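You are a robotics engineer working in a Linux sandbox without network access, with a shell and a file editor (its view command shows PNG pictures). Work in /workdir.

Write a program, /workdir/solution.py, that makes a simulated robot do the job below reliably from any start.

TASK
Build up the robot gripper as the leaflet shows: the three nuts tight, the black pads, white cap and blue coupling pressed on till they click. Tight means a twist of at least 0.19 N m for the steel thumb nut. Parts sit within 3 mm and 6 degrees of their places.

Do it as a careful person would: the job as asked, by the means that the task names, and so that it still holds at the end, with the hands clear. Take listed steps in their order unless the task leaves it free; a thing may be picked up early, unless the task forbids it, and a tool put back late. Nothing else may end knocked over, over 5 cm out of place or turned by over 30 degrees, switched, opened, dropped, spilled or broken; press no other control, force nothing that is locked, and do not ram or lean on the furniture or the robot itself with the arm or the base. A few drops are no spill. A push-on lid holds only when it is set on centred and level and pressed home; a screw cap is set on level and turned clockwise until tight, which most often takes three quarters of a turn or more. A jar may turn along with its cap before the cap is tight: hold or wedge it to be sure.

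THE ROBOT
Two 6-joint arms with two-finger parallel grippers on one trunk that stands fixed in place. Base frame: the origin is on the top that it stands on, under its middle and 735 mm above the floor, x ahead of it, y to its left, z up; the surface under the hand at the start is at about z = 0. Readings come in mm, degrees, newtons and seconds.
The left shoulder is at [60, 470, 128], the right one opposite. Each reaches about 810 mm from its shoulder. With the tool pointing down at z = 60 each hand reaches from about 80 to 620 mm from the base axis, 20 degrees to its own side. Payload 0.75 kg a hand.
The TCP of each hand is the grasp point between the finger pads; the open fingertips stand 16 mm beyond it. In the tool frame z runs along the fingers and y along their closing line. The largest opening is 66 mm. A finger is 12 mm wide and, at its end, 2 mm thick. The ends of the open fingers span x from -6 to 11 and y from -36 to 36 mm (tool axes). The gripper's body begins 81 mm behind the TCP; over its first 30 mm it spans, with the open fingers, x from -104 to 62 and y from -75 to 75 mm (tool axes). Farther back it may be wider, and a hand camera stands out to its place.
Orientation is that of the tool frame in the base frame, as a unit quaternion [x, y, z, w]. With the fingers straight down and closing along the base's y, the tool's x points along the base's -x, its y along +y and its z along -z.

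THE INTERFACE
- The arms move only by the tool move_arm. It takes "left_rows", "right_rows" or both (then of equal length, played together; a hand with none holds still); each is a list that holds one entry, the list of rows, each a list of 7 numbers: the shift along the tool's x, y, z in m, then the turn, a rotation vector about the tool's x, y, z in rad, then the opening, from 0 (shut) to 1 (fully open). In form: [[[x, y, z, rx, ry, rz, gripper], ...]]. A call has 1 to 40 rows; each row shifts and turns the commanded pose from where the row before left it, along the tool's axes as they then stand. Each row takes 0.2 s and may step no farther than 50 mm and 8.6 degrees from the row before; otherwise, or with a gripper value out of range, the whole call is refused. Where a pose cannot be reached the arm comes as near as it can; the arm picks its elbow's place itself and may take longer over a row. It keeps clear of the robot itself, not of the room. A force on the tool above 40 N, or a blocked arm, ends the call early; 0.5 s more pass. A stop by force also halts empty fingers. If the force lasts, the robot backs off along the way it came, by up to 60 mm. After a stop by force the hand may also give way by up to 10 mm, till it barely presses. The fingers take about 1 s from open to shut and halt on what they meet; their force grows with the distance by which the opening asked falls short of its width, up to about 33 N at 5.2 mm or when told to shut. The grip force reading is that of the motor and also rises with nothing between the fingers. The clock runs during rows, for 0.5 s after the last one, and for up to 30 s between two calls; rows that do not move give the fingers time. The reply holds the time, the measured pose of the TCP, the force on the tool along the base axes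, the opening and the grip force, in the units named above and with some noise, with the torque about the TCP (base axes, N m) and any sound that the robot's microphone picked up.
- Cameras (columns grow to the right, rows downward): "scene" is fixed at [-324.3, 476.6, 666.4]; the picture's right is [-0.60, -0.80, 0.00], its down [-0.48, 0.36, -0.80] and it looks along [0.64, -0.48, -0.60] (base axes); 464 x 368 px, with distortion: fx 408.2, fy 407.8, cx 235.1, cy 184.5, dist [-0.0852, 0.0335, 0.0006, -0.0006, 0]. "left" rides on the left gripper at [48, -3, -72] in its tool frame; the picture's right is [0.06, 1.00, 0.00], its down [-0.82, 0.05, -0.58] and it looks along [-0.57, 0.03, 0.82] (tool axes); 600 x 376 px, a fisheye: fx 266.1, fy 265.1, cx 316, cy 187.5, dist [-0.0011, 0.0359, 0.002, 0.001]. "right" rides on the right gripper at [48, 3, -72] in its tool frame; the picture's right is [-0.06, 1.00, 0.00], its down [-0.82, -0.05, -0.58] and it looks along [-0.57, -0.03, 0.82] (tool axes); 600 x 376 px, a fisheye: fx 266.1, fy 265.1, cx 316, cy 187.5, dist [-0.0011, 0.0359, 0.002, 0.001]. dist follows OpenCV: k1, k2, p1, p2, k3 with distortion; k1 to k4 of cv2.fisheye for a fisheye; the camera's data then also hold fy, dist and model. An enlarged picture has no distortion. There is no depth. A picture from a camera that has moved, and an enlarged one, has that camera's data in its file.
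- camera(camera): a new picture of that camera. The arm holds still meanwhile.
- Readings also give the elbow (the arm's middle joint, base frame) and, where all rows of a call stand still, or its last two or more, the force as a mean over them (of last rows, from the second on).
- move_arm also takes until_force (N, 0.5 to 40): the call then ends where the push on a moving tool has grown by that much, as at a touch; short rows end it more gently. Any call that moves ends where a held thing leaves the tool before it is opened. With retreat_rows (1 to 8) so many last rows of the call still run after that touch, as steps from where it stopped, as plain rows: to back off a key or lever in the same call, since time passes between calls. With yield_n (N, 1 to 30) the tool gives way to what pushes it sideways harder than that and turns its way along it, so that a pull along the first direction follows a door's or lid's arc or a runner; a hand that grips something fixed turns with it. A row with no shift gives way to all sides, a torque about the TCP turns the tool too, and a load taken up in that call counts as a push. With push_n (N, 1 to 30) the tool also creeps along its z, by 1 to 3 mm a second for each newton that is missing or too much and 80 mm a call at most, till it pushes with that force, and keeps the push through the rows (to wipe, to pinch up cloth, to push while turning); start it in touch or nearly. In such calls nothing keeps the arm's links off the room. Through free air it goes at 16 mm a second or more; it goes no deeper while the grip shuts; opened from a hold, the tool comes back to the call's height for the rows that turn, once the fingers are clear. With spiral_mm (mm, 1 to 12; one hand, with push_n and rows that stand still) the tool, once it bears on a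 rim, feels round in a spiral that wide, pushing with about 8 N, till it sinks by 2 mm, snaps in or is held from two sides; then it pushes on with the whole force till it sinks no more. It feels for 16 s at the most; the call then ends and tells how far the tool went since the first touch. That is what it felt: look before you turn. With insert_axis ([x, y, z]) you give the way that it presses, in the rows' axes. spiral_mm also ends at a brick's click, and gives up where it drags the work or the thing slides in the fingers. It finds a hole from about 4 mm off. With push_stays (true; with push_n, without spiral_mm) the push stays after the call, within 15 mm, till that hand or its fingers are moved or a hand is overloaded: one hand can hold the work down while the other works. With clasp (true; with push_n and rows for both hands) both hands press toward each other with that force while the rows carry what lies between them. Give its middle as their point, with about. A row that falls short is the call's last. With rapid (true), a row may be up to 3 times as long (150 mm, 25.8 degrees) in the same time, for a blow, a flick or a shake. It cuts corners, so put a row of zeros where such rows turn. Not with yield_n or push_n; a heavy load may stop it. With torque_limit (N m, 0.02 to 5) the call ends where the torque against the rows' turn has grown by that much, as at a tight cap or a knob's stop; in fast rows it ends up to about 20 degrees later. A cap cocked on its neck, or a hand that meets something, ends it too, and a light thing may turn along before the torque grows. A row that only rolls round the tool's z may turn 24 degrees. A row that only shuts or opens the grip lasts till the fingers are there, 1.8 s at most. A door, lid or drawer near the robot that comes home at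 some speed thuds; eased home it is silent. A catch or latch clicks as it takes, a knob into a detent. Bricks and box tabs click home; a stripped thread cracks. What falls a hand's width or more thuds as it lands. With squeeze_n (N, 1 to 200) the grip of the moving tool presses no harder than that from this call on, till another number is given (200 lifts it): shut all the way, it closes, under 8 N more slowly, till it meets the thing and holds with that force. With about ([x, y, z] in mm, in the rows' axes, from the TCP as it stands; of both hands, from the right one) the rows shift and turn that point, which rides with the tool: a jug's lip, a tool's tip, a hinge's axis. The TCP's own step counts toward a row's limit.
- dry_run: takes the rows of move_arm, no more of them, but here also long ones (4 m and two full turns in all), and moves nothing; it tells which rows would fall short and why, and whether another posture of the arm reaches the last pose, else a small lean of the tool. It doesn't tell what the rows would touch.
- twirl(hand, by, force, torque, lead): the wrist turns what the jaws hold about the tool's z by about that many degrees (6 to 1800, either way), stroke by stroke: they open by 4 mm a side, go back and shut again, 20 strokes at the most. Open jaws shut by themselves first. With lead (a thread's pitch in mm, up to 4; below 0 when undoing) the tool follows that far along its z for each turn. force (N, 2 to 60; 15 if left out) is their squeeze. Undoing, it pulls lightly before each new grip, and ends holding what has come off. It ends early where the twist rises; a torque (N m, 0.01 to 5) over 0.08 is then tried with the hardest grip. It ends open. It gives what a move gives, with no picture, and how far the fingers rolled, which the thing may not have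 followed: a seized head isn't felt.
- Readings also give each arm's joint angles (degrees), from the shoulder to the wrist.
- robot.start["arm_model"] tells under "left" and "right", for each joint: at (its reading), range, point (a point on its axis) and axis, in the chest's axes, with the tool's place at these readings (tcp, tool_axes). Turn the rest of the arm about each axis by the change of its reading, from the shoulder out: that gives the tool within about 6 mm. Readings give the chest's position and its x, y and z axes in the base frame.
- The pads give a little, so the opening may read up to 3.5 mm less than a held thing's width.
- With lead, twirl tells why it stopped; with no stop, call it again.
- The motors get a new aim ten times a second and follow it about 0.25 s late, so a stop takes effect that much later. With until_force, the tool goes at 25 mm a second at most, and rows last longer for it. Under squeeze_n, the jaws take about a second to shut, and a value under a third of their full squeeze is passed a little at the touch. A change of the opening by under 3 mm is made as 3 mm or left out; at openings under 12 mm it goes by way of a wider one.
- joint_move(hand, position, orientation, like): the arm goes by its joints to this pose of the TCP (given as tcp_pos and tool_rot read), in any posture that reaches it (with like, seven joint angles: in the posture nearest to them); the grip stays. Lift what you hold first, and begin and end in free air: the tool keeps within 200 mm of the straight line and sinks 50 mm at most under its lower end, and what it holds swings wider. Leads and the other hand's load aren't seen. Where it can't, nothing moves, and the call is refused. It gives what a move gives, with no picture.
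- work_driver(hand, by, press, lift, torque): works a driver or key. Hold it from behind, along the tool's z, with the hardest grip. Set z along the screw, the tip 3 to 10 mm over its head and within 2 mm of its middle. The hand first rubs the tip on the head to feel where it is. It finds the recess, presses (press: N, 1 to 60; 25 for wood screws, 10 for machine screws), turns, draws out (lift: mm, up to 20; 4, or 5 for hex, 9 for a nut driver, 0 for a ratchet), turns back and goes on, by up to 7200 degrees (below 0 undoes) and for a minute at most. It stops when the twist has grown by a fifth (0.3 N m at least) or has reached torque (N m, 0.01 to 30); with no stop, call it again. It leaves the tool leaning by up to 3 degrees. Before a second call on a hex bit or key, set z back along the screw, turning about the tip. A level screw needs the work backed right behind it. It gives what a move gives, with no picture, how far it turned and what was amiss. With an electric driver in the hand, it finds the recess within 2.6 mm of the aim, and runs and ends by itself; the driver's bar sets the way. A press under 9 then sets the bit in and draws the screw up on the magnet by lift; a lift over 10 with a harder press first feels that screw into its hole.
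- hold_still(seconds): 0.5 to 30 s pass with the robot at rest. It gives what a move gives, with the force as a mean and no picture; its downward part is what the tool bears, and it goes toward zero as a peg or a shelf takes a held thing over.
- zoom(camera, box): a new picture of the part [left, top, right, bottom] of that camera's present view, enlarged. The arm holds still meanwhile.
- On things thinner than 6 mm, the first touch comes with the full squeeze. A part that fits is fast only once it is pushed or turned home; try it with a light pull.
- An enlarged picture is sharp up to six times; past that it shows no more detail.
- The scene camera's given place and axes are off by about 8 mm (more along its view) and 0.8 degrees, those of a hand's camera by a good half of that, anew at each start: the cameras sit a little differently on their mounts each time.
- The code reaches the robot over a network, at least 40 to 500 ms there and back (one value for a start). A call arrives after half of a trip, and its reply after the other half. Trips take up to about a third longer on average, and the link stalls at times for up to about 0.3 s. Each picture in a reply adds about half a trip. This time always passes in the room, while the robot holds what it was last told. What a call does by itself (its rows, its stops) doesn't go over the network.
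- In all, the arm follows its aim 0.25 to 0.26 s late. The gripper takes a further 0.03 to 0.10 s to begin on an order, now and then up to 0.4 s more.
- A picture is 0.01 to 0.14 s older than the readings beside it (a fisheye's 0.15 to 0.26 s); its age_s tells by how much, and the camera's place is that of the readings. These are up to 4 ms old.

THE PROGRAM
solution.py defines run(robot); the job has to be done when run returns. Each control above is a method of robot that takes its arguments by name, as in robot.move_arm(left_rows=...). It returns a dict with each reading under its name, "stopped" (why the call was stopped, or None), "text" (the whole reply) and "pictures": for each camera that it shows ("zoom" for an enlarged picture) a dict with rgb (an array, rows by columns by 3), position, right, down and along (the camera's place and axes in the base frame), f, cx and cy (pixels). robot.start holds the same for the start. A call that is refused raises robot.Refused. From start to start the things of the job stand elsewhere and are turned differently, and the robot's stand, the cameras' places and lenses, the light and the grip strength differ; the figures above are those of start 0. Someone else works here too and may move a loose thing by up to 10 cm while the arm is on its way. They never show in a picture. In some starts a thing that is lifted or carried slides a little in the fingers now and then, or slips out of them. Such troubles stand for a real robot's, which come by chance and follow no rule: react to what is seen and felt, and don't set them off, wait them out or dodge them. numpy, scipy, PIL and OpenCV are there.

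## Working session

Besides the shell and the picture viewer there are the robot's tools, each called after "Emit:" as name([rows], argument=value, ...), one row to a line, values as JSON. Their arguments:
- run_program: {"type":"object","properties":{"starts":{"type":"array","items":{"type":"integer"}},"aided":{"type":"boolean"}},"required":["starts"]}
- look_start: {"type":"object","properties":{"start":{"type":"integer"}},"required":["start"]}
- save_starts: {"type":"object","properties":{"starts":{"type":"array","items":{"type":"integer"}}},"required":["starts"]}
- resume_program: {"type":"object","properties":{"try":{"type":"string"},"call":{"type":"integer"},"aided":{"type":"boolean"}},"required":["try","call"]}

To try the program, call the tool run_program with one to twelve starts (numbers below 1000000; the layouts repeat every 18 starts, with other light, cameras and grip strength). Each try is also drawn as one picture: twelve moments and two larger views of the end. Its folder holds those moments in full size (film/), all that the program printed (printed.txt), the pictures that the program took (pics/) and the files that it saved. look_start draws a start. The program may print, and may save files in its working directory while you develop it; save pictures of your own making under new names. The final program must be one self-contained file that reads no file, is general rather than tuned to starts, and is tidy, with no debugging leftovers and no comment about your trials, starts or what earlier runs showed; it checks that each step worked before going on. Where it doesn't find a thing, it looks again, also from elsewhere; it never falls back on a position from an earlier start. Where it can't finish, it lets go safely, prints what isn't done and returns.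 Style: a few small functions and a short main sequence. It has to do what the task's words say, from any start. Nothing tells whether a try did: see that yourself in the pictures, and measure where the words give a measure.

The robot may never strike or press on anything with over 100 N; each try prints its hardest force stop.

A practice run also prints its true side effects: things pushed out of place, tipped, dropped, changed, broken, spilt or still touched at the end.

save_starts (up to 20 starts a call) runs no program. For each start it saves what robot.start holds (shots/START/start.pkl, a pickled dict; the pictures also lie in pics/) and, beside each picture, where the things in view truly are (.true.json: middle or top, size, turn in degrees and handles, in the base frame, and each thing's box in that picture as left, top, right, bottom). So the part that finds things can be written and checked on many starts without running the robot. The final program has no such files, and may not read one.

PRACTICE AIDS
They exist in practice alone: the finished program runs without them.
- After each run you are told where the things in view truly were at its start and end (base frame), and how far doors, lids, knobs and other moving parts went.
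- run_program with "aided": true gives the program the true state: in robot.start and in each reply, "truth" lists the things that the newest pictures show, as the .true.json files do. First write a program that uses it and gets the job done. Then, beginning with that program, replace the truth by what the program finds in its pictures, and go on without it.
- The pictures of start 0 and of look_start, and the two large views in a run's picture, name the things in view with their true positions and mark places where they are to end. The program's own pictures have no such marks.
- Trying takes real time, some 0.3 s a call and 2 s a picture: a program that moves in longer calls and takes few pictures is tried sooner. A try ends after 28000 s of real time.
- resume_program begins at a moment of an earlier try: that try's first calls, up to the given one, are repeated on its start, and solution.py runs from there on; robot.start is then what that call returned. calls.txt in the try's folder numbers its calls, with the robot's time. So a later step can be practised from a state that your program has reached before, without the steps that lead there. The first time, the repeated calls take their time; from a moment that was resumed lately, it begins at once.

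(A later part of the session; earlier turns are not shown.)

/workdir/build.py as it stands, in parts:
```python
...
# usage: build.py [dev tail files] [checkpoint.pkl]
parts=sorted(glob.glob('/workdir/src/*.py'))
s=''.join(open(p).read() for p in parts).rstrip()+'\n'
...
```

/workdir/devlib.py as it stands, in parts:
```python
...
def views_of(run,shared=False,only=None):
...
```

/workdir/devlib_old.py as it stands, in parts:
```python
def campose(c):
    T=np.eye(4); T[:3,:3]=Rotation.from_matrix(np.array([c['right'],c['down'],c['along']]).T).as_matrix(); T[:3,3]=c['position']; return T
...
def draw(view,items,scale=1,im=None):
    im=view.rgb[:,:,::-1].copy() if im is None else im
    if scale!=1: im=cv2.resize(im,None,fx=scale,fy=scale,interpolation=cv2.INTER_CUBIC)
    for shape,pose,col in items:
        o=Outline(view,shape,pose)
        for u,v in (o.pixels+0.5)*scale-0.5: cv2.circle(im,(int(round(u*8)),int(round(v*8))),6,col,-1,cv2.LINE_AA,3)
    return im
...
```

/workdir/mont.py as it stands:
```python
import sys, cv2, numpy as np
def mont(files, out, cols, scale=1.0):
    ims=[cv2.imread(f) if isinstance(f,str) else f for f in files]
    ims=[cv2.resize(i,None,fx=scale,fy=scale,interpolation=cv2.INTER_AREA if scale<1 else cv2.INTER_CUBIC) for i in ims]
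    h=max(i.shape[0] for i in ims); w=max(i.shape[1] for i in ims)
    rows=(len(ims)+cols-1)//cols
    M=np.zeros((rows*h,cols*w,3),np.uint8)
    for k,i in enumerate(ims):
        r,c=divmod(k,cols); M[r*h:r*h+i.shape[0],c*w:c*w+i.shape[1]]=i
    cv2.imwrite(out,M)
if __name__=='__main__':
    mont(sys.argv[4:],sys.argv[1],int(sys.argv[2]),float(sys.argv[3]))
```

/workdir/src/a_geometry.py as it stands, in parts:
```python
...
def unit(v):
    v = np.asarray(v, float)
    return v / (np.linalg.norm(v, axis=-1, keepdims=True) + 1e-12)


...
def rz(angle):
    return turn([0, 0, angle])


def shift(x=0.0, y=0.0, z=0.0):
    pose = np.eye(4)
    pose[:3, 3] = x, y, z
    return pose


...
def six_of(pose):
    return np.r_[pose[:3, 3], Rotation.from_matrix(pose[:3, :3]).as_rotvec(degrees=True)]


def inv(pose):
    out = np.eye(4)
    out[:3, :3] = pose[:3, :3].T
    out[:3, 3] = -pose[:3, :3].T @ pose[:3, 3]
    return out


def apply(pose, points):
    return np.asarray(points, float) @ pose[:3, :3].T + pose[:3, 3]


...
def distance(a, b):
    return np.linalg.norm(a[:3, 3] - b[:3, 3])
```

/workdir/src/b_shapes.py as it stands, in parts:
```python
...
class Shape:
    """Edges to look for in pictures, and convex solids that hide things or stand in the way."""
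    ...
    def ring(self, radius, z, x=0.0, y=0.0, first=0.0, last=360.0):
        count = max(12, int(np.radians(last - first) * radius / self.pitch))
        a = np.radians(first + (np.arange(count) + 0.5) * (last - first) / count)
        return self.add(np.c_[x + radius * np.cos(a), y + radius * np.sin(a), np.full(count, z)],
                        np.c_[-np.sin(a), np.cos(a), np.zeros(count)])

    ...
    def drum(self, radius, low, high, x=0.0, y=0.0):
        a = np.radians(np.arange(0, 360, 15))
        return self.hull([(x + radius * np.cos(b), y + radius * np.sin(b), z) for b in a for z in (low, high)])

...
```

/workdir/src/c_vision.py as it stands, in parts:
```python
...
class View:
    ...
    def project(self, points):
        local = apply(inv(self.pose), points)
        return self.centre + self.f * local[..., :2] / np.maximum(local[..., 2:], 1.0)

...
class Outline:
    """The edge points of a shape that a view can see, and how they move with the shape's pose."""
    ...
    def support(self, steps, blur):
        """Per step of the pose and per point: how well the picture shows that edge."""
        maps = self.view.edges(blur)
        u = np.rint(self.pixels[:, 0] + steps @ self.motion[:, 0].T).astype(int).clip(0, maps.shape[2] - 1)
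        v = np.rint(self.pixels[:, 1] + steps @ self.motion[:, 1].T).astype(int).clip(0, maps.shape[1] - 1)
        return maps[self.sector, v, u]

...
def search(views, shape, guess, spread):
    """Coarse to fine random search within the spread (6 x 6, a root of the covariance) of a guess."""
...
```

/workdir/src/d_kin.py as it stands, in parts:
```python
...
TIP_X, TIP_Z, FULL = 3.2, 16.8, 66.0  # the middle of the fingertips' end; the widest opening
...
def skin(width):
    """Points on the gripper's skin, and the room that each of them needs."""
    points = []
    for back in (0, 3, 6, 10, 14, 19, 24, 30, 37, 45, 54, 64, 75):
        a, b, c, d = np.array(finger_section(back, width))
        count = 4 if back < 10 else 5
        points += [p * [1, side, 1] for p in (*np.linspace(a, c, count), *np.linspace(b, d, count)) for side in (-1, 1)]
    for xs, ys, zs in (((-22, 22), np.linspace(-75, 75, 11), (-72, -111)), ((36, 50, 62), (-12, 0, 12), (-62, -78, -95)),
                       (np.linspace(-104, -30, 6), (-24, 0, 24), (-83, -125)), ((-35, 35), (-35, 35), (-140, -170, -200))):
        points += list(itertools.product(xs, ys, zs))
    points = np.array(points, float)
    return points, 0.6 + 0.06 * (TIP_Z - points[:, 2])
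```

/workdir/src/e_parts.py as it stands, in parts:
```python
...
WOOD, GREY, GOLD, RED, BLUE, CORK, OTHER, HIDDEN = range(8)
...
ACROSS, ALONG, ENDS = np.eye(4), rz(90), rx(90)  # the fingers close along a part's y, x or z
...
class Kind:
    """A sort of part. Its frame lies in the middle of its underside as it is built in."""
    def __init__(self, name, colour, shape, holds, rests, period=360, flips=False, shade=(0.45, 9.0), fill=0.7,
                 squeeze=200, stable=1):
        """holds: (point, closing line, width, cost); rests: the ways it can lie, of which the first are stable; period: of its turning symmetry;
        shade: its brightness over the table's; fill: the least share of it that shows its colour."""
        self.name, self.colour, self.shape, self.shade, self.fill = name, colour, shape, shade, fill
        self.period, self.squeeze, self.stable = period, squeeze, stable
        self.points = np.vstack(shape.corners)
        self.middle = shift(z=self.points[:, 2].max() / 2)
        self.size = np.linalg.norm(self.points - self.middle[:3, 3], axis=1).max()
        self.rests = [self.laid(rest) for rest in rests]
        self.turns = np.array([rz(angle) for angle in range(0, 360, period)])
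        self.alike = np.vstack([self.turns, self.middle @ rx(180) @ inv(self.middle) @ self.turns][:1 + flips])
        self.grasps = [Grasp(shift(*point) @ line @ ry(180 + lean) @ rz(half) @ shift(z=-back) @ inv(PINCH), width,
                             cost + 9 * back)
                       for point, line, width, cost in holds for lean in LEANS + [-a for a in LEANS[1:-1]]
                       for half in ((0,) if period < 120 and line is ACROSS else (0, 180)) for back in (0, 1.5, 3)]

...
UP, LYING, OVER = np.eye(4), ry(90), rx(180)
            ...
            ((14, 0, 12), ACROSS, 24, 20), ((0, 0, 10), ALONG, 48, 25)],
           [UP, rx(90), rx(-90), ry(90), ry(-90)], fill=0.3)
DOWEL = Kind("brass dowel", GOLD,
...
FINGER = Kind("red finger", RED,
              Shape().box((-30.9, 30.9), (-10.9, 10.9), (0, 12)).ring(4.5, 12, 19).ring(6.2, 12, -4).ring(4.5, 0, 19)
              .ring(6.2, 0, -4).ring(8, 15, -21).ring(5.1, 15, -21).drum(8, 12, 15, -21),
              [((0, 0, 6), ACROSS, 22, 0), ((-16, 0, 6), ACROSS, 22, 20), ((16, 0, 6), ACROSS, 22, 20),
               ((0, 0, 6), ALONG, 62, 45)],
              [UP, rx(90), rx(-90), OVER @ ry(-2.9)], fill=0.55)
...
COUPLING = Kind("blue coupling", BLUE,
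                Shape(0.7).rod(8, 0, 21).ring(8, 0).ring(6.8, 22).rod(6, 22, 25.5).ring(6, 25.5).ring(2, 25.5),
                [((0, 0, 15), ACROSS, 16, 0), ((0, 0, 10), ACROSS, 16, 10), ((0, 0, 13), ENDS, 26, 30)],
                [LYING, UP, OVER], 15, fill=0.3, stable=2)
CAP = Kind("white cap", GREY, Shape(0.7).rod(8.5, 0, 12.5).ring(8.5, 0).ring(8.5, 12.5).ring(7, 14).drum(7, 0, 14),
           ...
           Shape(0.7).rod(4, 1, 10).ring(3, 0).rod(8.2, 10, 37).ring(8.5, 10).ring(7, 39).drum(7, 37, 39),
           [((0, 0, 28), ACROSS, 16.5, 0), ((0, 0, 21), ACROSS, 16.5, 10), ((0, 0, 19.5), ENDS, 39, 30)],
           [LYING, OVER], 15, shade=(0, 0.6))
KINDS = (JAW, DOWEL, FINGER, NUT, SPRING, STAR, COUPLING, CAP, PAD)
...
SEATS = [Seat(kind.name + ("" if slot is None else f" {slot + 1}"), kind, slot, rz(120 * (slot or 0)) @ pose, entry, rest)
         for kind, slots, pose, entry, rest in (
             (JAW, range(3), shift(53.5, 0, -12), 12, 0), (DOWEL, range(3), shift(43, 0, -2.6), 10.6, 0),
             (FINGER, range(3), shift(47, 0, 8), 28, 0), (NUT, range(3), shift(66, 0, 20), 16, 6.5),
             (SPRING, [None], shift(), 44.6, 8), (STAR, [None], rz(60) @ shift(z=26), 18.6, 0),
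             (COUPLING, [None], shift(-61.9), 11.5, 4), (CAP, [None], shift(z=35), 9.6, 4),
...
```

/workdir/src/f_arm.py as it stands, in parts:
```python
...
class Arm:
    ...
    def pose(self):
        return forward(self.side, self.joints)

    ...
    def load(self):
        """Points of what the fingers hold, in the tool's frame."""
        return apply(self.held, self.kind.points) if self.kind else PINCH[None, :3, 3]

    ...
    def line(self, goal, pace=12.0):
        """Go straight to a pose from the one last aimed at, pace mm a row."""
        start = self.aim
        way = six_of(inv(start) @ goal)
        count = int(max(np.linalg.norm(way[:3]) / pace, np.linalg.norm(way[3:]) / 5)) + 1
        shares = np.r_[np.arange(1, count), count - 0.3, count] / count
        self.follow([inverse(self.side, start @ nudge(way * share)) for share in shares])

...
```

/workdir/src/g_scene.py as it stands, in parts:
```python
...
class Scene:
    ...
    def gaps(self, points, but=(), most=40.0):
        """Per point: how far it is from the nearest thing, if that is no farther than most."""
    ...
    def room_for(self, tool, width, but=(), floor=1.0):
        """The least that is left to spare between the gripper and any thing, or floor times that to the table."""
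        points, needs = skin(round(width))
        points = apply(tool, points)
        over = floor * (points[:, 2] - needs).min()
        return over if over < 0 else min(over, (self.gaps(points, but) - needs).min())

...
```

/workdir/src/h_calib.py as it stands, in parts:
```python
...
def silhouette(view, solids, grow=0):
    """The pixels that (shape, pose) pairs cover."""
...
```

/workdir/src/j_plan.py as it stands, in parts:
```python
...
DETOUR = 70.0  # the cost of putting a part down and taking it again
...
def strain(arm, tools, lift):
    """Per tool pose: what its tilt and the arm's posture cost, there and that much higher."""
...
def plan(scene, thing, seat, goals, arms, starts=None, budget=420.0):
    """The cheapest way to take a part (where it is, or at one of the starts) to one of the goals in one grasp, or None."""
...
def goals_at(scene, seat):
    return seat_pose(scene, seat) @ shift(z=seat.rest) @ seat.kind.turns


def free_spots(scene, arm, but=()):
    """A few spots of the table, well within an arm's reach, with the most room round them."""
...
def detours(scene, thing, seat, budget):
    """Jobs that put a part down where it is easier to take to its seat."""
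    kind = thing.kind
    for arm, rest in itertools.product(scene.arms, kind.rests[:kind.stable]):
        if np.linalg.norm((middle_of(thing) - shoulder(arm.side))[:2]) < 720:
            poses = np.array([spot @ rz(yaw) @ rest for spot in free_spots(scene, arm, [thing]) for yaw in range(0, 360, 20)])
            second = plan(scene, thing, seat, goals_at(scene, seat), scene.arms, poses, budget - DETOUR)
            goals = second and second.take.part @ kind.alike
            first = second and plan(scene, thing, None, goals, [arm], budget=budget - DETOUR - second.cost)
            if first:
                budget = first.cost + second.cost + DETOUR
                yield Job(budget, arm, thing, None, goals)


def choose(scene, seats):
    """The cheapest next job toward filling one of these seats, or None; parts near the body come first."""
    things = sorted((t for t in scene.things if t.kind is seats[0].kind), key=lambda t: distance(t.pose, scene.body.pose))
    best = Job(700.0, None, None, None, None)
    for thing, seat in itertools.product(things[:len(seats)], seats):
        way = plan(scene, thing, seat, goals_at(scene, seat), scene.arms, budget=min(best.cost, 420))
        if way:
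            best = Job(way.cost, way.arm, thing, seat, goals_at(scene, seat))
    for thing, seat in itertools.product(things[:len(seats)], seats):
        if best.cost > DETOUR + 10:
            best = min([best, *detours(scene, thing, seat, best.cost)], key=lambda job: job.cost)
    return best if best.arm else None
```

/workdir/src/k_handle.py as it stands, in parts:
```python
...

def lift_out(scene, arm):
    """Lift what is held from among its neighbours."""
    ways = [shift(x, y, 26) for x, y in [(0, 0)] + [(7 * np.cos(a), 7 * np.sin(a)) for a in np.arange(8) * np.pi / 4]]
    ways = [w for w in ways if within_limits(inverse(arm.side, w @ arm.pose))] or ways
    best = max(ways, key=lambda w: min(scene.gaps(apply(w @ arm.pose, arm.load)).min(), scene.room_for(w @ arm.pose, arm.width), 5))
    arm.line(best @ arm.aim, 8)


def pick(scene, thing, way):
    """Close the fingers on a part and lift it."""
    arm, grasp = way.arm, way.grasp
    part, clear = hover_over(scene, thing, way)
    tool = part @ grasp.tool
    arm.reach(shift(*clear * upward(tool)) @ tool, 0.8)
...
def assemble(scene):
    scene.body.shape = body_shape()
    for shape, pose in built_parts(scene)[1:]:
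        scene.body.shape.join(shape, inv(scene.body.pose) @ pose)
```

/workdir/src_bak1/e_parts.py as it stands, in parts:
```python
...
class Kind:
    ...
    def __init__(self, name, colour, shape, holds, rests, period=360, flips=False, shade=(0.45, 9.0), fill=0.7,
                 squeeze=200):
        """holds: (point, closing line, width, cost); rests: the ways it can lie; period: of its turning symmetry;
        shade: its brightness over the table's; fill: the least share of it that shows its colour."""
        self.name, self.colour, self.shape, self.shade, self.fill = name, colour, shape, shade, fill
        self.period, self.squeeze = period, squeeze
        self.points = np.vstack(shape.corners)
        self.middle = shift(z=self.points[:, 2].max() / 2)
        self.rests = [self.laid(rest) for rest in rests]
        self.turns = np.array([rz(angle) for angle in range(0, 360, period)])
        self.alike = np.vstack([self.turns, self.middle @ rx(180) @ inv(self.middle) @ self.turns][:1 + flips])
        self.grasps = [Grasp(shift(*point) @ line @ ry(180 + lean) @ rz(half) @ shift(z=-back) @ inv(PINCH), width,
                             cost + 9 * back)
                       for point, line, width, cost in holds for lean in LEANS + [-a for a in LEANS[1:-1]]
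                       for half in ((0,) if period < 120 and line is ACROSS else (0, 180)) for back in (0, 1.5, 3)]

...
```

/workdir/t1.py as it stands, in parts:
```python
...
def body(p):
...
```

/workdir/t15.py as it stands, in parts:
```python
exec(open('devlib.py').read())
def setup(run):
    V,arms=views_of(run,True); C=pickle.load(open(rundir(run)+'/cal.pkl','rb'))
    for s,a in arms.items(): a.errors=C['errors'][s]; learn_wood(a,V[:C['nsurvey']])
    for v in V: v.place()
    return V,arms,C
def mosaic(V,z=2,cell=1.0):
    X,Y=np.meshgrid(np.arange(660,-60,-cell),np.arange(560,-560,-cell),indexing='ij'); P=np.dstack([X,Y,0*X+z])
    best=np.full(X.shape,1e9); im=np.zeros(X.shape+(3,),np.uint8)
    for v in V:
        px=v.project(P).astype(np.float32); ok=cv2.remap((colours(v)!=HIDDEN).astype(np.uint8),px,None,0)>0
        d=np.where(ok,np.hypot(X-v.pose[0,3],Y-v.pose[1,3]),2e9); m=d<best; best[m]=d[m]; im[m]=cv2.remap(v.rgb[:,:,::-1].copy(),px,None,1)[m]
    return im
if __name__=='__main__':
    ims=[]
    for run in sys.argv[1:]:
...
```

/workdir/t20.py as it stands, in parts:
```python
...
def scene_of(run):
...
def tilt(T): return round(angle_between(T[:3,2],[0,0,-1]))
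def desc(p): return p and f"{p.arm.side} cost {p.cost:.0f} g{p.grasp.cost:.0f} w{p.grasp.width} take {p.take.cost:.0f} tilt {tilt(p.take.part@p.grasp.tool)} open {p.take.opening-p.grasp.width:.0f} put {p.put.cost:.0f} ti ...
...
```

```bash
cd /workdir && cat > t27.py <<'E'
exec(open('t20.py').read().split("if __name__=='__main__':\n  for run")[0])
scene=scene_of('012_start0')
for s in SEATS[:14]: scene.built[s.name]=s.pose
assemble(scene); scene.things=[t for t in scene.things if t.kind not in KINDS[:6]]
th=next(t for t in scene.things if t.kind is COUPLING); print(six_of(th.pose),th.pose[:3,2],scene.body.pose[:3,3])
arm=scene.arms[1]; out=[]
for g in COUPLING.grasps:
    T=th.pose@COUPLING.alike@g.tool; c=strain(arm,T,25)
    for k in np.where(np.isfinite(c))[0]:
        out.append((max(scene.room_for(T[k],g.width+2*gap) for gap in(6,2.5)),c[k],g.width,g.cost,tilt(T[k]),T[k][:3,2].round(2)))
out.sort(key=lambda o:-o[0]); [print(o) for o in out[:8]]
seat=SEATS[14]
for arm in scene.arms:
  for rest in COUPLING.rests[:2]:
    poses = np.array([spot @ rz(yaw) @ rest for spot in free_spots(scene, arm, [th]) for yaw in range(0, 360, 20)])
    second = plan(scene, th, seat, goals_at(scene, seat), scene.arms, poses, 600); print(desc(second), second and second.take.part[:3,3])
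    if second: print('  ',desc(plan(scene, th, None, second.take.part @ COUPLING.alike, [arm], budget=600)))
print([ (t.kind and t.kind.name, t.pose[:2,3].round()) for t in scene.things if distance(t.pose,th.pose)<150])
E
python3 t27.py
```

```text
[ 294.62  -99.48    8.33  109.66   30.65 -109.63] [-0.86 -0.52 -0.  ] [285.07 -17.99  56.65]
(np.float64(-0.09110647055118404), np.float64(34.301170604314905), 16, 23.5, 21, array([-0.09, -0.35, -0.93]))
(np.float64(-0.09110647055118404), np.float64(36.57868346803532), 16, 23.5, 21, array([-0.09, -0.35, -0.93]))
(np.float64(-0.09270723359828137), np.float64(34.29603371156985), 16, 13.5, 21, array([-0.09, -0.35, -0.93]))
(np.float64(-0.09270723359828492), np.float64(36.56048939294969), 16, 13.5, 21, array([-0.09, -0.35, -0.93]))
(np.float64(-0.09403199426485143), np.float64(38.71644746667005), 16, 23.5, 21, array([ 0.35, -0.08, -0.93]))
(np.float64(-0.09403199426485853), np.float64(37.08140828012682), 16, 23.5, 21, array([ 0.35, -0.08, -0.93]))
(np.float64(-0.09455207983523051), np.float64(35.54192214762458), 16, 23.5, 21, array([-0.35,  0.08, -0.93]))
(np.float64(-0.09563275731195231), np.float64(37.10539275066009), 16, 13.5, 21, array([ 0.35, -0.08, -0.93]))
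left cost 74 g0 w16 take 22 tilt 38 open 12 put 51 tilt 52 open 12 camz -0.8 [ 87.79 172.56   8.  ]
   None
left cost 1 g0 w16 take 0 tilt 0 open 12 put 1 tilt 0 open 12 camz -0.0 [130.  80.   0.]
   None
right cost 73 g0 w16 take 22 tilt 38 open 12 put 51 tilt 52 open 12 camz -0.8 [  87.79 -212.56    8.  ]
   None
left cost 1 g0 w16 take 0 tilt 0 open 12 put 1 tilt 0 open 12 camz -0.0 [130.  40.   0.]
   None
[(None, array([285., -18.])), (None, array([ 252., -232.])), ('blue coupling', array([295., -99.])), ('white cap', array([181., -75.]))]
```

```bash
cd /workdir && python3 - <<'E'
from devlib import *
vs=views_of('018_start0'); P=np.array([284,-106,8.]); out=[]
for v in vs:
    u=v.project(P); d=np.linalg.norm(v.pose[:3,3]-P)
    if (u>60).all() and (u<540).all() and v.pose[1,3]<-95 and not silhouette(v,v.screens)[int(u[1]),int(u[0])]:
        h=int(v.f*45/d); im=cv2.getRectSubPix(v.rgb[:,:,::-1].copy(),(2*h,2*h),tuple(u)); out.append((d,v.n,cv2.resize(im,(300,300),interpolation=cv2.INTER_CUBIC),v.pose[:3,3].round()))
out.sort(key=lambda o:o[0]); print([(round(o[0]),o[1],o[3]) for o in out[:8]]); mont([o[2] for o in out[:8]],'v/a.png',4)
E
```

```text
[(142, 250, array([239., -96., 142.])), (153, 138, array([ 236., -104.,  154.])), (159, 135, array([ 235., -105.,  159.])), (165, 144, array([ 236., -104.,  166.]))]
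```

View /workdir/v/a.png

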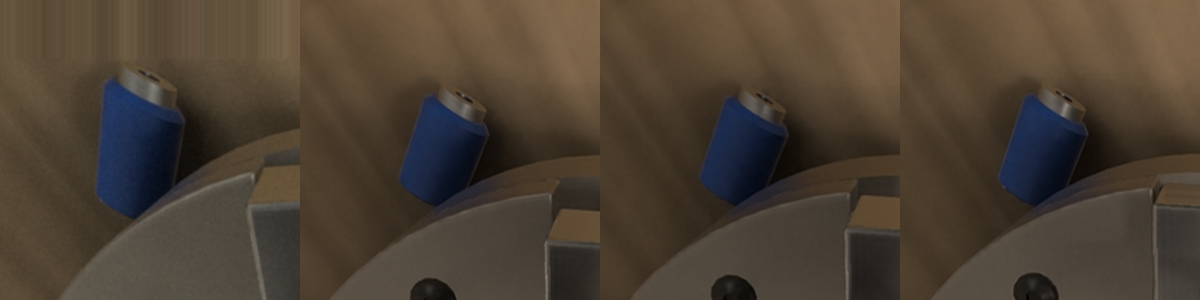

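```bash
cd /workdir && python3 - <<'E'
from devlib import *
vs=views_of('018_start0'); B=shift(284.5,-18,56.3); out=[]
for v in vs:
    e=v.pose[:3,3]; r=np.hypot(*(e-B[:3,3])[:2])
    if r>130 and e[2]>120:
        P=B[:3,3]*[1,1,0]+unit((e-B[:3,3])*[1,1,0])*80+[0,0,20]; u=v.project(P); d=np.linalg.norm(e-P)
        if (u>60).all() and (u<540).all() and not silhouette(v,v.screens)[int(u[1]),int(u[0])]:
            im=draw(v,[(Shape(3).ring(79.5,-56.3),B,(0,255,0))]); h=int(v.f*70/d); im=cv2.getRectSubPix(im,(2*h,2*h),tuple(u)); out.append((-(r-80)/e[2],v.n,cv2.resize(im,(400,400),interpolation=cv2.INTER_CUBIC),e.round()))
out.sort(key=lambda o:o[0]); print([(round(o[0],2),o[1],o[3]) for o in out[:3]]); mont([o[2] for o in out[:3]],'v/a.png',3)
E
```

```text
[(np.float64(-0.5), 191, array([443.,  -7., 158.])), (np.float64(-0.49), 71, array([242., 134., 161.])), (np.float64(-0.36), 13, array([109.,  84., 345.]))]
```

View /workdir/v/a.png

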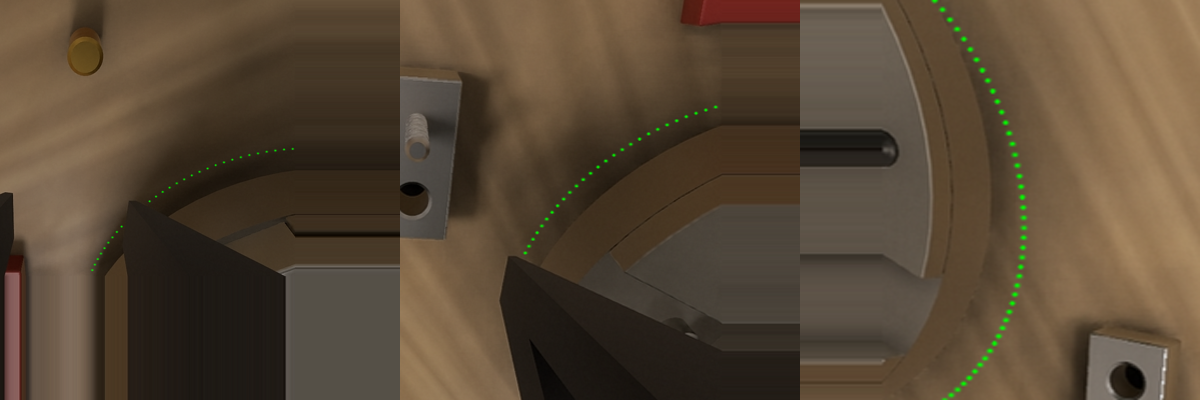

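```bash
cd /workdir && python3 - <<'E'
from devlib import *
out=[]
for st in (0,2,4):
    im=cv2.imread(f'shots/{st}/pics/000_scene.png'); out.append(cv2.resize(im[100:200,170:310],None,fx=3.5,fy=3.5,interpolation=cv2.INTER_CUBIC))
vs=views_of('018_start0'); B=shift(284.5,-18,56.3); ob=[]
for v in vs:
    e=v.pose[:3,3]; r=np.hypot(*(e-B[:3,3])[:2])
    if r>130 and v.n<200: ob.append(((r-80)/e[2],v.n))
print(sorted(ob)[::-1][:14])
for v in vs:
    if v.n in [n for _,n in sorted(ob)[::-1] if 36<n<69][:3]: out.append(cv2.resize(draw(v,[(Shape(3).ring(79.5,-56.3),B,(0,255,0)),(Shape(3).ring(79.5,-36),B,(0,0,255))]),(490,490)))
mont(out,'v/a.png',3)
E
```

```text
[(np.float64(3.0201972277427753), 128), (np.float64(1.9924133461396838), 126), (np.float64(1.3667985424933164), 108), (np.float64(1.1352425498697476), 5), (np.float64(1.039222684298842), 22), (np.float64(1.031245279749891), 3), (np.float64(0.930979720889709), 20), (np.float64(0.9277934989939308), 194), (np.float64(0.9003045282789419), 106), (np.float64(0.7437223428951296), 73), (np.float64(0.721077237457772), 11), (np.float64(0.7086751581787828), 7), (np.float64(0.6382240859289399), 28), (np.float64(0.6317107014655524), 24)]
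```

View /workdir/v/a.png

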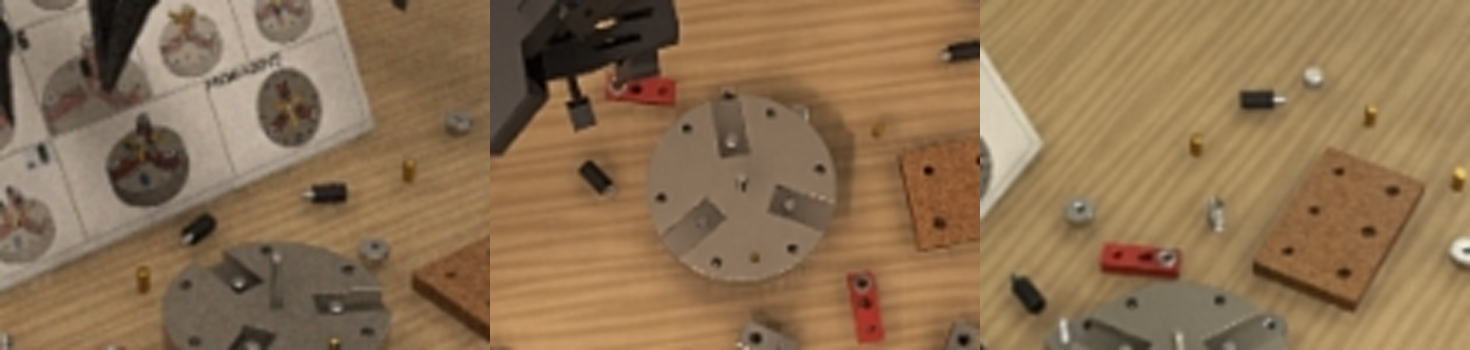

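```bash
cd /workdir && python3 - <<'E'
from devlib import *
out=[]
for st in (0,4,7):
    im=cv2.imread(f'shots/{st}/pics/000_scene.png'); c=json.load(open(f'shots/{st}/pics/000_scene.json'))
    T=campose(c); loc=apply(inv(T),[282,-19,30]); u=loc[:2]/loc[2]*c.get('f',c.get('fx'))+[c['cx'],c['cy']]
    out.append(cv2.resize(cv2.getRectSubPix(im,(110,100),tuple(u)),None,fx=4.4,fy=4.4,interpolation=cv2.INTER_CUBIC))
mont(out,'v/a.png',3)
E
```

```text
(no output)
```

View /workdir/v/a.png

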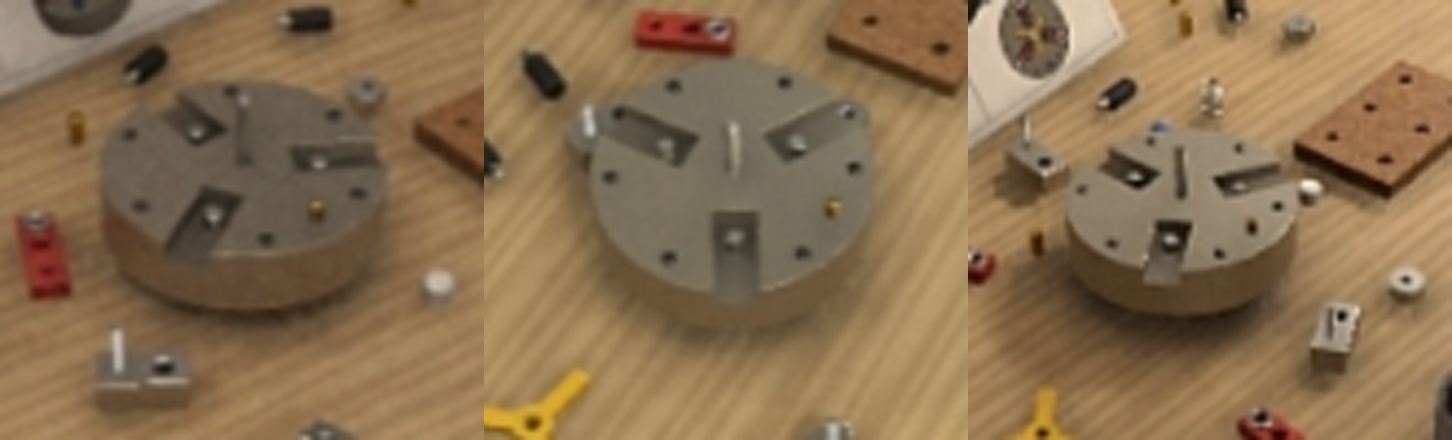

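```bash
cd /workdir && cat > t28.py <<'E'
exec(open('t15.py').read().split("if __name__")[0])
for run in ('012_start0','013_start7','013_start4'):
    V,arms,C=setup(run); B=C['body']; out=[]
    zs=np.arange(-58,-20,1.0); sc=[]
    for z in zs:
        S=Shape(1.5).ring(79.8,z).drum(79.5,z,0); f=[]
        for v in V:
            if np.hypot(*(v.pose[:3,3]-B[:3,3])[:2])>125:
                o=Outline(v,S,B)
                if len(o.points)>20: f.append(o.support(np.zeros((1,6)),1.5)[0])
        sc.append(np.concatenate(f).mean())
    print(run,B[2,3],zs[np.argmax(sc)],np.round(sc,2))
E
python3 t28.py; python3 - <<'E'
from devlib import *
vs=views_of('018_start0',only={108,5,22,194,106,20}); B=shift(284.5,-18,56.3)
mont([cv2.convertScaleAbs(v.rgb[:,:,::-1].copy(),alpha=1.6) for v in vs],'v/a.png',3,0.7)
E
```

```text
012_start0 56.654823584767534 -38.0 [0.5  0.52 0.54 0.55 0.57 0.58 0.59 0.59 0.6  0.6  0.6  0.61 0.61 0.62 0.63 0.64 0.64 0.65 0.66 0.66 0.66 0.65 0.64 0.63 0.61 0.6  0.59 0.56 0.52 0.47 0.41 0.35 0.3  0.26 0.24 0.21 0.21 0.21]
013_start7 56.53575924497556 -38.0 [0.51 0.53 0.54 0.56 0.58 0.59 0.6  0.61 0.62 0.62 0.62 0.62 0.62 0.62 0.62 0.62 0.62 0.64 0.67 0.69 0.7  0.69 0.67 0.62 0.54 0.45 0.34 0.26 0.2  0.16 0.14 0.13 0.12 0.12 0.12 0.13 0.13 0.15]
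013_start4 56.45080419751451 -38.0 [0.51 0.52 0.54 0.55 0.56 0.59 0.6  0.6  0.61 0.62 0.63 0.63 0.63 0.64 0.64 0.65 0.66 0.67 0.68 0.69 0.7  0.69 0.68 0.66 0.62 0.57 0.53 0.47 0.41 0.36 0.3  0.25 0.22 0.2  0.19 0.18 0.19 0.2 ]
```

View /workdir/v/a.png

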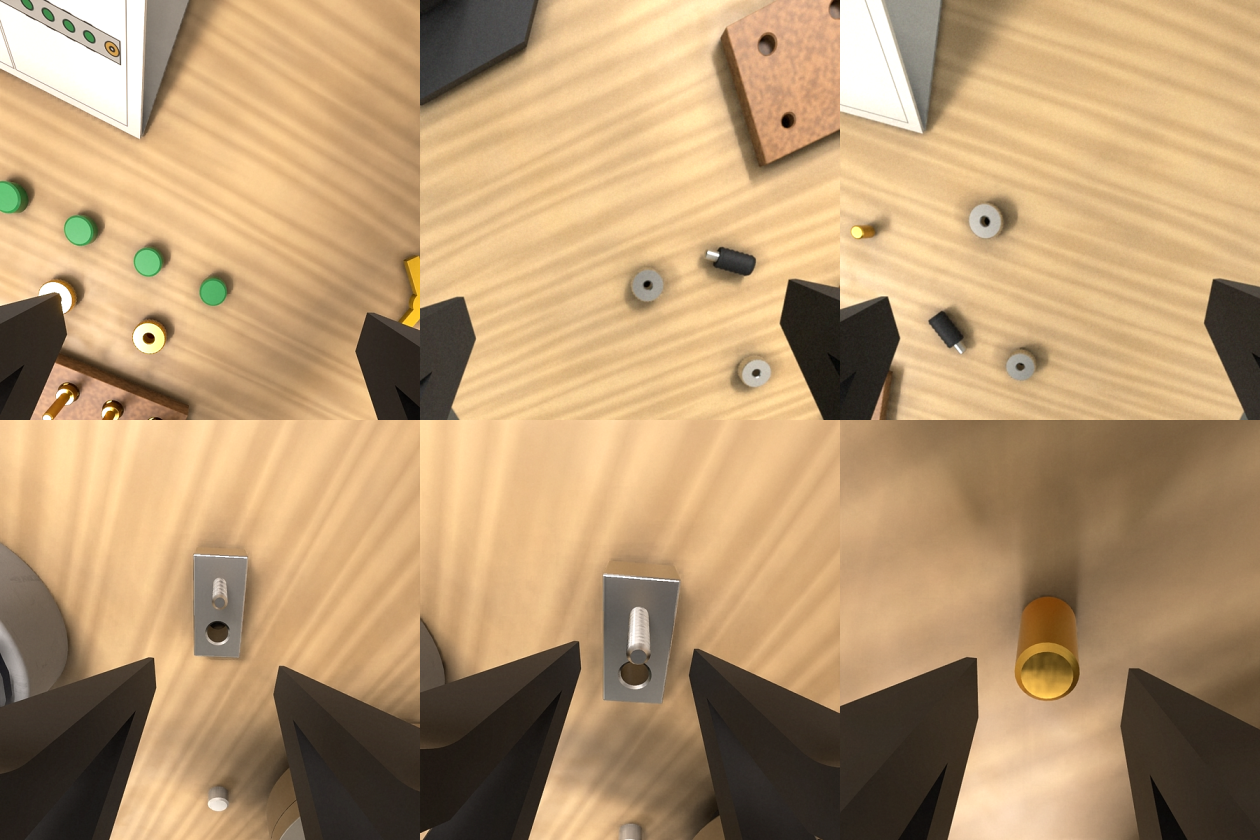

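```bash
cd /workdir && cat > t27.py <<'E'
exec(open('t20.py').read().split("if __name__=='__main__':\n  for run")[0])
scene=scene_of('012_start0')
for s in SEATS[:14]: scene.built[s.name]=s.pose
assemble(scene); scene.things=[t for t in scene.things if t.kind not in KINDS[:6]]
th=next(t for t in scene.things if t.kind is COUPLING)
arm=scene.arms[1]; out=[]
K=Kind('x',BLUE,COUPLING.shape,[((0,0,z),ACROSS,16,z) for z in (15,19,22)]+[((0, 0, 13), ENDS, 26, 30)],[LYING],15)
for g in K.grasps:
    T=th.pose@COUPLING.alike@g.tool; c=strain(arm,T,25)
    for k in np.where(np.isfinite(c))[0]:
      for gap in (4,2.5,1.8):
        P,need=skin(round(g.width+2*gap)); P=apply(T[k],P); fl=(P[:,2]-need).min(); G=scene.gaps(P,[th])-need
        if fl>-0.6: out.append((round(G.min(),1),round(fl,1),gap,round(c[k]),g.width,g.cost,tilt(T[k]),round(np.degrees(np.arcsin(T[k][2,1]))),P[G.argmin()].round()))
out.sort(key=lambda o:-o[0]); [print(*o) for o in out[:40:3]]
E
python3 t27.py
```

```text
2.5 -0.3 1.8 68 16 49 33 30 [275. -99.  15.]
2.2 -0.6 2.5 79 16 49 33 -30 [275. -99.  15.]
0.9 -0.1 1.8 81 16 49 54 -15 [265. -97.  16.]
0.7 3.6 1.8 37 16 49 38 0 [264. -97.  29.]
0.6 -0.3 1.8 79 16 46 33 -30 [278. -98.  15.]
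0.5 0.6 2.5 65 16 49 30 30 [ 285. -100.   44.]
0.3 3.6 2.5 37 16 49 38 0 [264. -97.  29.]
0.2 2.4 1.8 37 16 35.5 38 0 [265. -97.  28.]
-0.0 1.1 2.5 46 16 22 45 0 [275. -97.   9.]
-0.2 2.4 2.5 37 16 35.5 38 0 [265. -96.  28.]
-0.4 1.2 1.8 38 16 22 38 0 [266. -96.  27.]
-0.5 -0.1 4 65 16 49 30 30 [284. -99.  45.]
-0.6 0.1 2.5 69 16 49 47 -15 [263. -95.  19.]
-0.8 2.1 1.8 46 16 32.5 45 0 [277. -96.  10.]
```

```bash
cd /workdir && cat > ed.py <<'E'
def sub(f,a,b,n=1):
    f='/workdir/'+(f if '/' in f or f in('log.py',) else 'src/'+f); s=open(f).read(); assert a in s,(f,a); open(f,'w').write(s.replace(a,b,n))
def fun(f,name,new):
    """replace a top-level def"""
    import re
    f='/workdir/src/'+f; s=open(f).read(); m=re.search(r'^def '+name+r'\(.*?(?=^\S|\Z)',s,re.S|re.M); assert m,name
    open(f,'w').write(s[:m.start()]+(new.strip('\n')+'\n\n\n' if new else '')+s[m.end():])
E
python3 - <<'E'
from ed import *
sub('e_parts.py','''squeeze=200, stable=1):''','''squeeze=200):''')
sub('e_parts.py','''rests: the ways it can lie, of which the first are stable; period''','''rests: the ways it can lie; period''')
sub('e_parts.py','''self.period, self.squeeze, self.stable = period, squeeze, stable''','''self.period, self.squeeze = period, squeeze''')
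sub('e_parts.py''',''', fill=0.3, stable=2)''',''', fill=0.3)''')
sub('e_parts.py','''[((0, 0, 15), ACROSS, 16, 0), ((0, 0, 10), ACROSS, 16, 10), ((0, 0, 13), ENDS, 26, 30)],''',
'''[((0, 0, 15), ACROSS, 16, 0), ((0, 0, 10), ACROSS, 16, 10), ((0, 0, 21), ACROSS, 16, 40),
                 ((0, 0, 2), ACROSS, 16, 40), ((0, 0, 13), ENDS, 26, 30)],''')
sub('e_parts.py','''[((0, 0, 28), ACROSS, 16.5, 0), ((0, 0, 21), ACROSS, 16.5, 10), ((0, 0, 19.5), ENDS, 39, 30)],''',
'''[((0, 0, 28), ACROSS, 16.5, 0), ((0, 0, 21), ACROSS, 16.5, 10), ((0, 0, 36), ACROSS, 16.5, 40),
            ((0, 0, 12), ACROSS, 16.5, 40), ((0, 0, 19.5), ENDS, 39, 30)],''')
sub('d_kin.py','0.6 + 0.06 * (TIP_Z - points[:, 2])','0.6 + 0.03 * (TIP_Z - points[:, 2]) + 0.05 * np.maximum(-40 - points[:, 2], 0)')
sub('j_plan.py','kind.rests[:kind.stable]','kind.rests[:2]')
sub('j_plan.py','''    for thing, seat in itertools.product(things[:len(seats)], seats):
        if best.cost > DETOUR + 10:
            best = min([best, *detours(scene, thing, seat, best.cost)], key=lambda job: job.cost)
''','''    for thing in things[:len(seats)]:
        if best.cost > DETOUR + 25:
            best = min([best, *detours(scene, thing, best.seat or seats[0], best.cost)], key=lambda job: job.cost)
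''')
fun('k_handle.py','lift_out','''
def lift_out(scene, arm):
    """Lift what is held, first drawing it away from a neighbour that is close or overhangs it."""
    def room(aside):
        tools = [shift(*aside, z) @ arm.pose for z in (2, 10, 18, 26)]
        least = min(min(scene.gaps(apply(tool, arm.load)).min(), scene.room_for(tool, arm.width), 3) for tool in tools)
        return least - 0.03 * np.hypot(*aside)

    aside = max((far * rz(angle)[:2, 0] for far in (0, 6, 12) for angle in range(0, 360, 45 if far else 360)), key=room)
    if aside.any():
        arm.line(shift(*aside, 2) @ arm.aim, 4)
    arm.line(shift(z=26) @ arm.aim, 8)
''')
E
export OMP_NUM_THREADS=1; (c=60 python3 t20.py 012_start0 012_start5 013_start2 013_start4 > v/p0.txt 2>&1 &); c=60 python3 t20.py 013_start11 013_start13 013_start16 013_start7 013_start8; cat v/p0.txt
```

```text
013_start11 [3, 3, 3, 4, 1, 1, 1, 1, 3]
   brass dowel 0 66 [266.  72.] left cost 66 g27 w10 take 23 tilt 16 open 12 put 16 tilt 16 open 8 camz -0.3  11.9 s
   brass dowel 1 205 [163.  49.] left cost 205 g27 w10 take 34 tilt 30 open 12 put 144 tilt 60 open 12 camz 0.9  8.1 s
   blue coupling None 76 [ 353. -235.] right cost 76 g0 w16 take 26 tilt 38 open 12 put 51 tilt 52 open 12 camz -0.8  0.6 s
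   black pad 0 79 [414.  -7.] left cost 79 g0 w16.5 take 29 tilt 38 open 12 put 51 tilt 52 open 12 camz 0.8  7.2 s
   black pad 1 81 [ 216. -362.] right cost 81 g0 w16.5 take 16 tilt 30 open 12 put 65 tilt 60 open 12 camz -0.9  4.2 s
   black pad None 269 [ 262. -121.] right cost 123 g37 w16.5 take 79 tilt 15 open 5 put 8 tilt 15 open 12 camz 0.3 [  87. -219.] 12.6 s
   black pad 2 76 [  90. -200.] right cost 76 g0 w16.5 take 22 tilt 38 open 12 put 54 tilt 52 open 12 camz -0.8  0.7 s
013_start13 [3, 3, 3, 3, 1, 1, 1, 1, 3]
   NO JOB red finger [array([297.,  75.,   7.])]
   thumb nut None 89 [ 551. -302.] right cost 19 g0 w26 take 11 tilt 15 open 12 put 8 tilt 15 open 12 camz 0.3 [110. -40.] 0.4 s
   blue coupling None 84 [ 336. -168.] right cost 84 g0 w16 take 22 tilt 30 open 12 put 62 tilt 60 open 12 camz 0.9  0.6 s
   black pad 0 77 [ 380. -396.] right cost 77 g0 w16.5 take 26 tilt 38 open 12 put 51 tilt 52 open 12 camz -0.8  2.8 s
   black pad 1 85 [ 447. -211.] right cost 85 g0 w16.5 take 35 tilt 38 open 12 put 50 tilt 52 open 12 camz 0.8  1.4 s
   black pad None 163 [ 201. -312.] right cost 17 g0 w16.5 take 17 tilt 0 open 12 put 0 tilt 0 open 12 camz -0.0 [  87. -219.] 1.2 s
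   black pad 2 76 [  90. -200.] right cost 76 g0 w16.5 take 22 tilt 38 open 12 put 54 tilt 52 open 12 camz -0.8  0.6 s
013_start16 [3, 3, 3, 3, 1, 1, 1, 1, 3]
   red finger 2 70 [ 276. -122.] right cost 70 g34 w22 take 24 tilt 24 open 8 put 12 tilt 24 open 12 camz -0.4  0.8 s
   blue coupling None 147 [445. -84.] right cost 3 g0 w16 take 3 tilt 0 open 12 put 0 tilt 0 open 12 camz -0.0 [  88. -213.] 2.9 s
   blue coupling None 73 [  90. -200.] right cost 73 g0 w16 take 22 tilt 38 open 12 put 51 tilt 52 open 12 camz -0.8  0.5 s
   black pad 0 83 [ 416. -324.] right cost 83 g0 w16.5 take 19 tilt 30 open 12 put 64 tilt 60 open 12 camz -0.9  4.1 s
   black pad 2 88 [139.   6.] left cost 88 g0 w16.5 take 23 tilt 30 open 12 put 65 tilt 60 open 12 camz 0.9  2.4 s
   black pad None 145 [409. -62.] right cost 2 g0 w16.5 take 2 tilt 0 open 12 put 0 tilt 0 open 12 camz -0.0 [  87. -259.] 2.5 s
   black pad 1 73 [  90. -240.] right cost 73 g0 w16.5 take 22 tilt 38 open 12 put 51 tilt 52 open 12 camz -0.8  0.5 s
013_start7 [3, 3, 3, 3, 1, 1, 1, 1, 3]
   blue coupling None 145 [ 380. -118.] right cost 3 g0 w16 take 3 tilt 0 open 12 put 0 tilt 0 open 12 camz -0.0 [ 378. -364.] 4.8 s
   blue coupling None 73 [ 390. -360.] right cost 73 g0 w16 take 22 tilt 38 open 12 put 51 tilt 52 open 12 camz -0.8  0.8 s
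   black pad 0 78 [ 344. -108.] right cost 78 g0 w16.5 take 28 tilt 38 open 12 put 50 tilt 52 open 12 camz 0.8  4.6 s
   black pad 1 78 [ 451. -291.] right cost 78 g0 w16.5 take 27 tilt 38 open 12 put 51 tilt 52 open 12 camz -0.8  2.5 s
   black pad 2 82 [ 447. -135.] right cost 82 g0 w16.5 take 54 tilt 52 open 12 put 29 tilt 38 open 12 camz 0.6  1.1 s
013_start8 [3, 3, 3, 3, 1, 1, 1, 1, 3]
   blue coupling None 79 [ 465. -289.] right cost 79 g0 w16 take 30 tilt 38 open 12 put 49 tilt 52 open 12 camz 0.8  0.6 s
   black pad 0 74 [ 340. -303.] right cost 74 g0 w16.5 take 23 tilt 38 open 12 put 51 tilt 52 open 12 camz -0.8  3.2 s
   black pad 1 110 [274.  75.] left cost 110 g0 w16.5 take 8 tilt 15 open 12 put 102 tilt 75 open 8 camz 1.0  3.1 s
   black pad None 202 [ 219. -286.] right cost 56 g30 w39 take 25 tilt 0 open 8 put 2 tilt 0 open 12 camz 0.0 [  87. -219.] 2.2 s
   black pad 2 76 [  90. -200.] right cost 76 g0 w16.5 take 22 tilt 38 open 12 put 54 tilt 52 open 12 camz -0.8  0.6 s
012_start0 [3, 3, 3, 3, 1, 1, 1, 1, 3]
   red finger 2 83 [336.  83.] left cost 83 g34 w22 take 38 tilt 16 open 8 put 11 tilt 16 open 12 camz -0.3  1.2 s
   blue coupling None 192 [ 284. -106.] right cost 192 g67 w16 take 87 tilt 45 open 5 put 38 tilt 45 open 12 camz 0.7  4.3 s
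   black pad 0 75 [ 351. -348.] right cost 75 g0 w16.5 take 24 tilt 38 open 12 put 51 tilt 52 open 12 camz -0.8  3.9 s
   black pad 1 89 [ 432. -186.] right cost 89 g0 w16.5 take 24 tilt 30 open 12 put 64 tilt 60 open 12 camz 0.9  2.2 s
   black pad 2 156 [451. -68.] right cost 156 g27 w16.5 take 36 tilt 21 open 12 put 93 tilt 75 open 12 camz 1.0  3.8 s
012_start5 [3, 3, 3, 3, 1, 1, 1, 1, 3]
   thumb nut None 99 [ 110. -332.] right cost 29 g0 w26 take 21 tilt 15 open 12 put 8 tilt 15 open 12 camz 0.3 [130. -40.] 0.2 s
   blue coupling None 146 [380. -93.] right cost 3 g0 w16 take 1 tilt 0 open 12 put 2 tilt 0 open 12 camz -0.0 [  88. -253.] 3.3 s
   blue coupling None 73 [  90. -240.] right cost 73 g0 w16 take 22 tilt 38 open 12 put 51 tilt 52 open 12 camz -0.8  0.6 s
   black pad 0 85 [ 366. -190.] right cost 85 g0 w16.5 take 22 tilt 30 open 12 put 63 tilt 60 open 12 camz 0.9  2.8 s
   black pad None 173 [ 191. -228.] right cost 30 g24 w16.5 take 7 tilt 0 open 8 put 0 tilt 0 open 12 camz -0.0 [  87. -219.] 7.3 s
   black pad 1 73 [  90. -200.] right cost 73 g0 w16.5 take 22 tilt 38 open 12 put 51 tilt 52 open 12 camz -0.8  1.2 s
   black pad 2 176 [ 214. -329.] right cost 176 g27 w16.5 take 55 tilt 21 open 8 put 94 tilt 75 open 12 camz -1.0  2.5 s
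013_start2 [3, 3, 3, 3, 1, 1, 1, 1, 3]
   blue coupling None 77 [ 487. -328.] right cost 77 g0 w16 take 39 tilt 45 open 12 put 38 tilt 45 open 12 camz 0.7  0.5 s
   black pad 0 79 [319.  99.] left cost 79 g0 w16.5 take 28 tilt 38 open 12 put 51 tilt 52 open 12 camz -0.8  2.6 s
   black pad 1 81 [ 378. -236.] right cost 81 g0 w16.5 take 30 tilt 38 open 12 put 51 tilt 52 open 12 camz -0.8  1.3 s
   black pad None 194 [ 174. -355.] right cost 48 g30 w39 take 17 tilt 30 open 12 put 2 tilt 0 open 12 camz 0.0 [  87. -219.] 1.4 s
   black pad 2 76 [  90. -200.] right cost 76 g0 w16.5 take 22 tilt 38 open 12 put 54 tilt 52 open 12 camz -0.8  0.6 s
013_start4 [3, 3, 3, 3, 1, 1, 1, 1, 3]
   base jaw None 147 [377. -41.] right cost 49 g25 w48 take 12 tilt 16 open 12 put 12 tilt 16 open 12 camz -0.3 [130.  40.] 3.7 s
   thumb nut None 79 [ 257. -115.] right cost 9 g0 w26 take 5 tilt 8 open 12 put 4 tilt 8 open 12 camz -0.1 [ 430. -160.] 0.6 s
   blue coupling None 173 [ 72. -55.] left cost 29 g10 w16 take 11 tilt 15 open 12 put 8 tilt 15 open 12 camz -0.3 [ 88. 173.] 2.8 s
   blue coupling None 73 [ 90. 160.] left cost 73 g0 w16 take 22 tilt 38 open 12 put 51 tilt 52 open 12 camz -0.8  0.5 s
   black pad 0 79 [ 371. -338.] right cost 79 g0 w16.5 take 15 tilt 30 open 12 put 64 tilt 60 open 12 camz -0.9  4.3 s
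   black pad None 148 [441. -63.] right cost 2 g0 w16.5 take 2 tilt 0 open 12 put 0 tilt 0 open 12 camz -0.0 [  87. -219.] 4.9 s
   black pad 1 73 [  90. -200.] right cost 73 g0 w16.5 take 22 tilt 38 open 12 put 51 tilt 52 open 12 camz -0.8  1.5 s
   black pad 2 156 [435.   8.] right cost 156 g14 w16.5 take 45 tilt 21 open 12 put 97 tilt 75 open 8 camz 1.0  2.2 s
```

```bash
cd /workdir && cat > t27.py <<'E'
exec(open('t20.py').read().split("if __name__=='__main__':\n  for run")[0])
scene=scene_of('013_start13')
for s in SEATS[:8]: scene.built[s.name]=s.pose
assemble(scene); scene.things=[t for t in scene.things if t.kind not in KINDS[:2]]
th=min((t for t in scene.things if t.kind is FINGER),key=lambda t:distance(t.pose,scene.body.pose))
print(six_of(inv(scene.body.pose)@th.pose),[ (t.kind and t.kind.name, t.pose[:2,3].round()) for t in scene.things if distance(t.pose,th.pose)<150])
arm=scene.arms[0]; out=[]
K=FINGER
for g in K.grasps:
    T=th.pose@K.alike@g.tool; c=strain(arm,T,25)
    for k in np.where(np.isfinite(c))[0]:
      for gap in (4,2.5,1.8):
        P,need=skin(round(min(66,g.width+2*gap))); P=apply(T[k],P); fl=(P[:,2]-need).min(); G=scene.gaps(P,[])-need
        if fl>-0.6: out.append((round(G.min(),1),round(fl,1),gap,round(c[k]),g.width,g.cost,tilt(T[k]),round(np.degrees(np.arcsin(T[k][2,1]))),P[G.argmin()].round()))
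out.sort(key=lambda o:-o[0]); [print(*o) for o in out[:20:2]]
E
python3 t27.py
```

```text
[ 12.39  93.34 -56.74  -0.08  -0.01  18.92] [(None, array([285., -18.])), ('red finger', array([297.,  75.])), ('red finger', array([407.,  23.]))]
3.5 1.3 4 20 22 47 31 0 [321.  67.   2.]
3.5 -0.3 4 27 22 33.5 38 0 [310.  95.   0.]
3.5 -0.3 4 29 22 33.5 38 0 [312.  64.   7.]
3.5 0.5 4 40 22 47 45 0 [303.  93.   9.]
3.1 0.1 4 20 22 33.5 31 0 [326.  55.  43.]
2.0 0.1 2.5 20 22 33.5 31 0 [311.  66.   6.]
2.0 0.1 2.5 21 22 33.5 31 0 [311.  66.   6.]
2.0 -0.3 2.5 27 22 33.5 38 0 [310.  94.   0.]
2.0 -0.3 2.5 29 22 33.5 38 0 [314.  66.   5.]
2.0 0.5 2.5 40 22 47 45 0 [312.  66.   9.]
```

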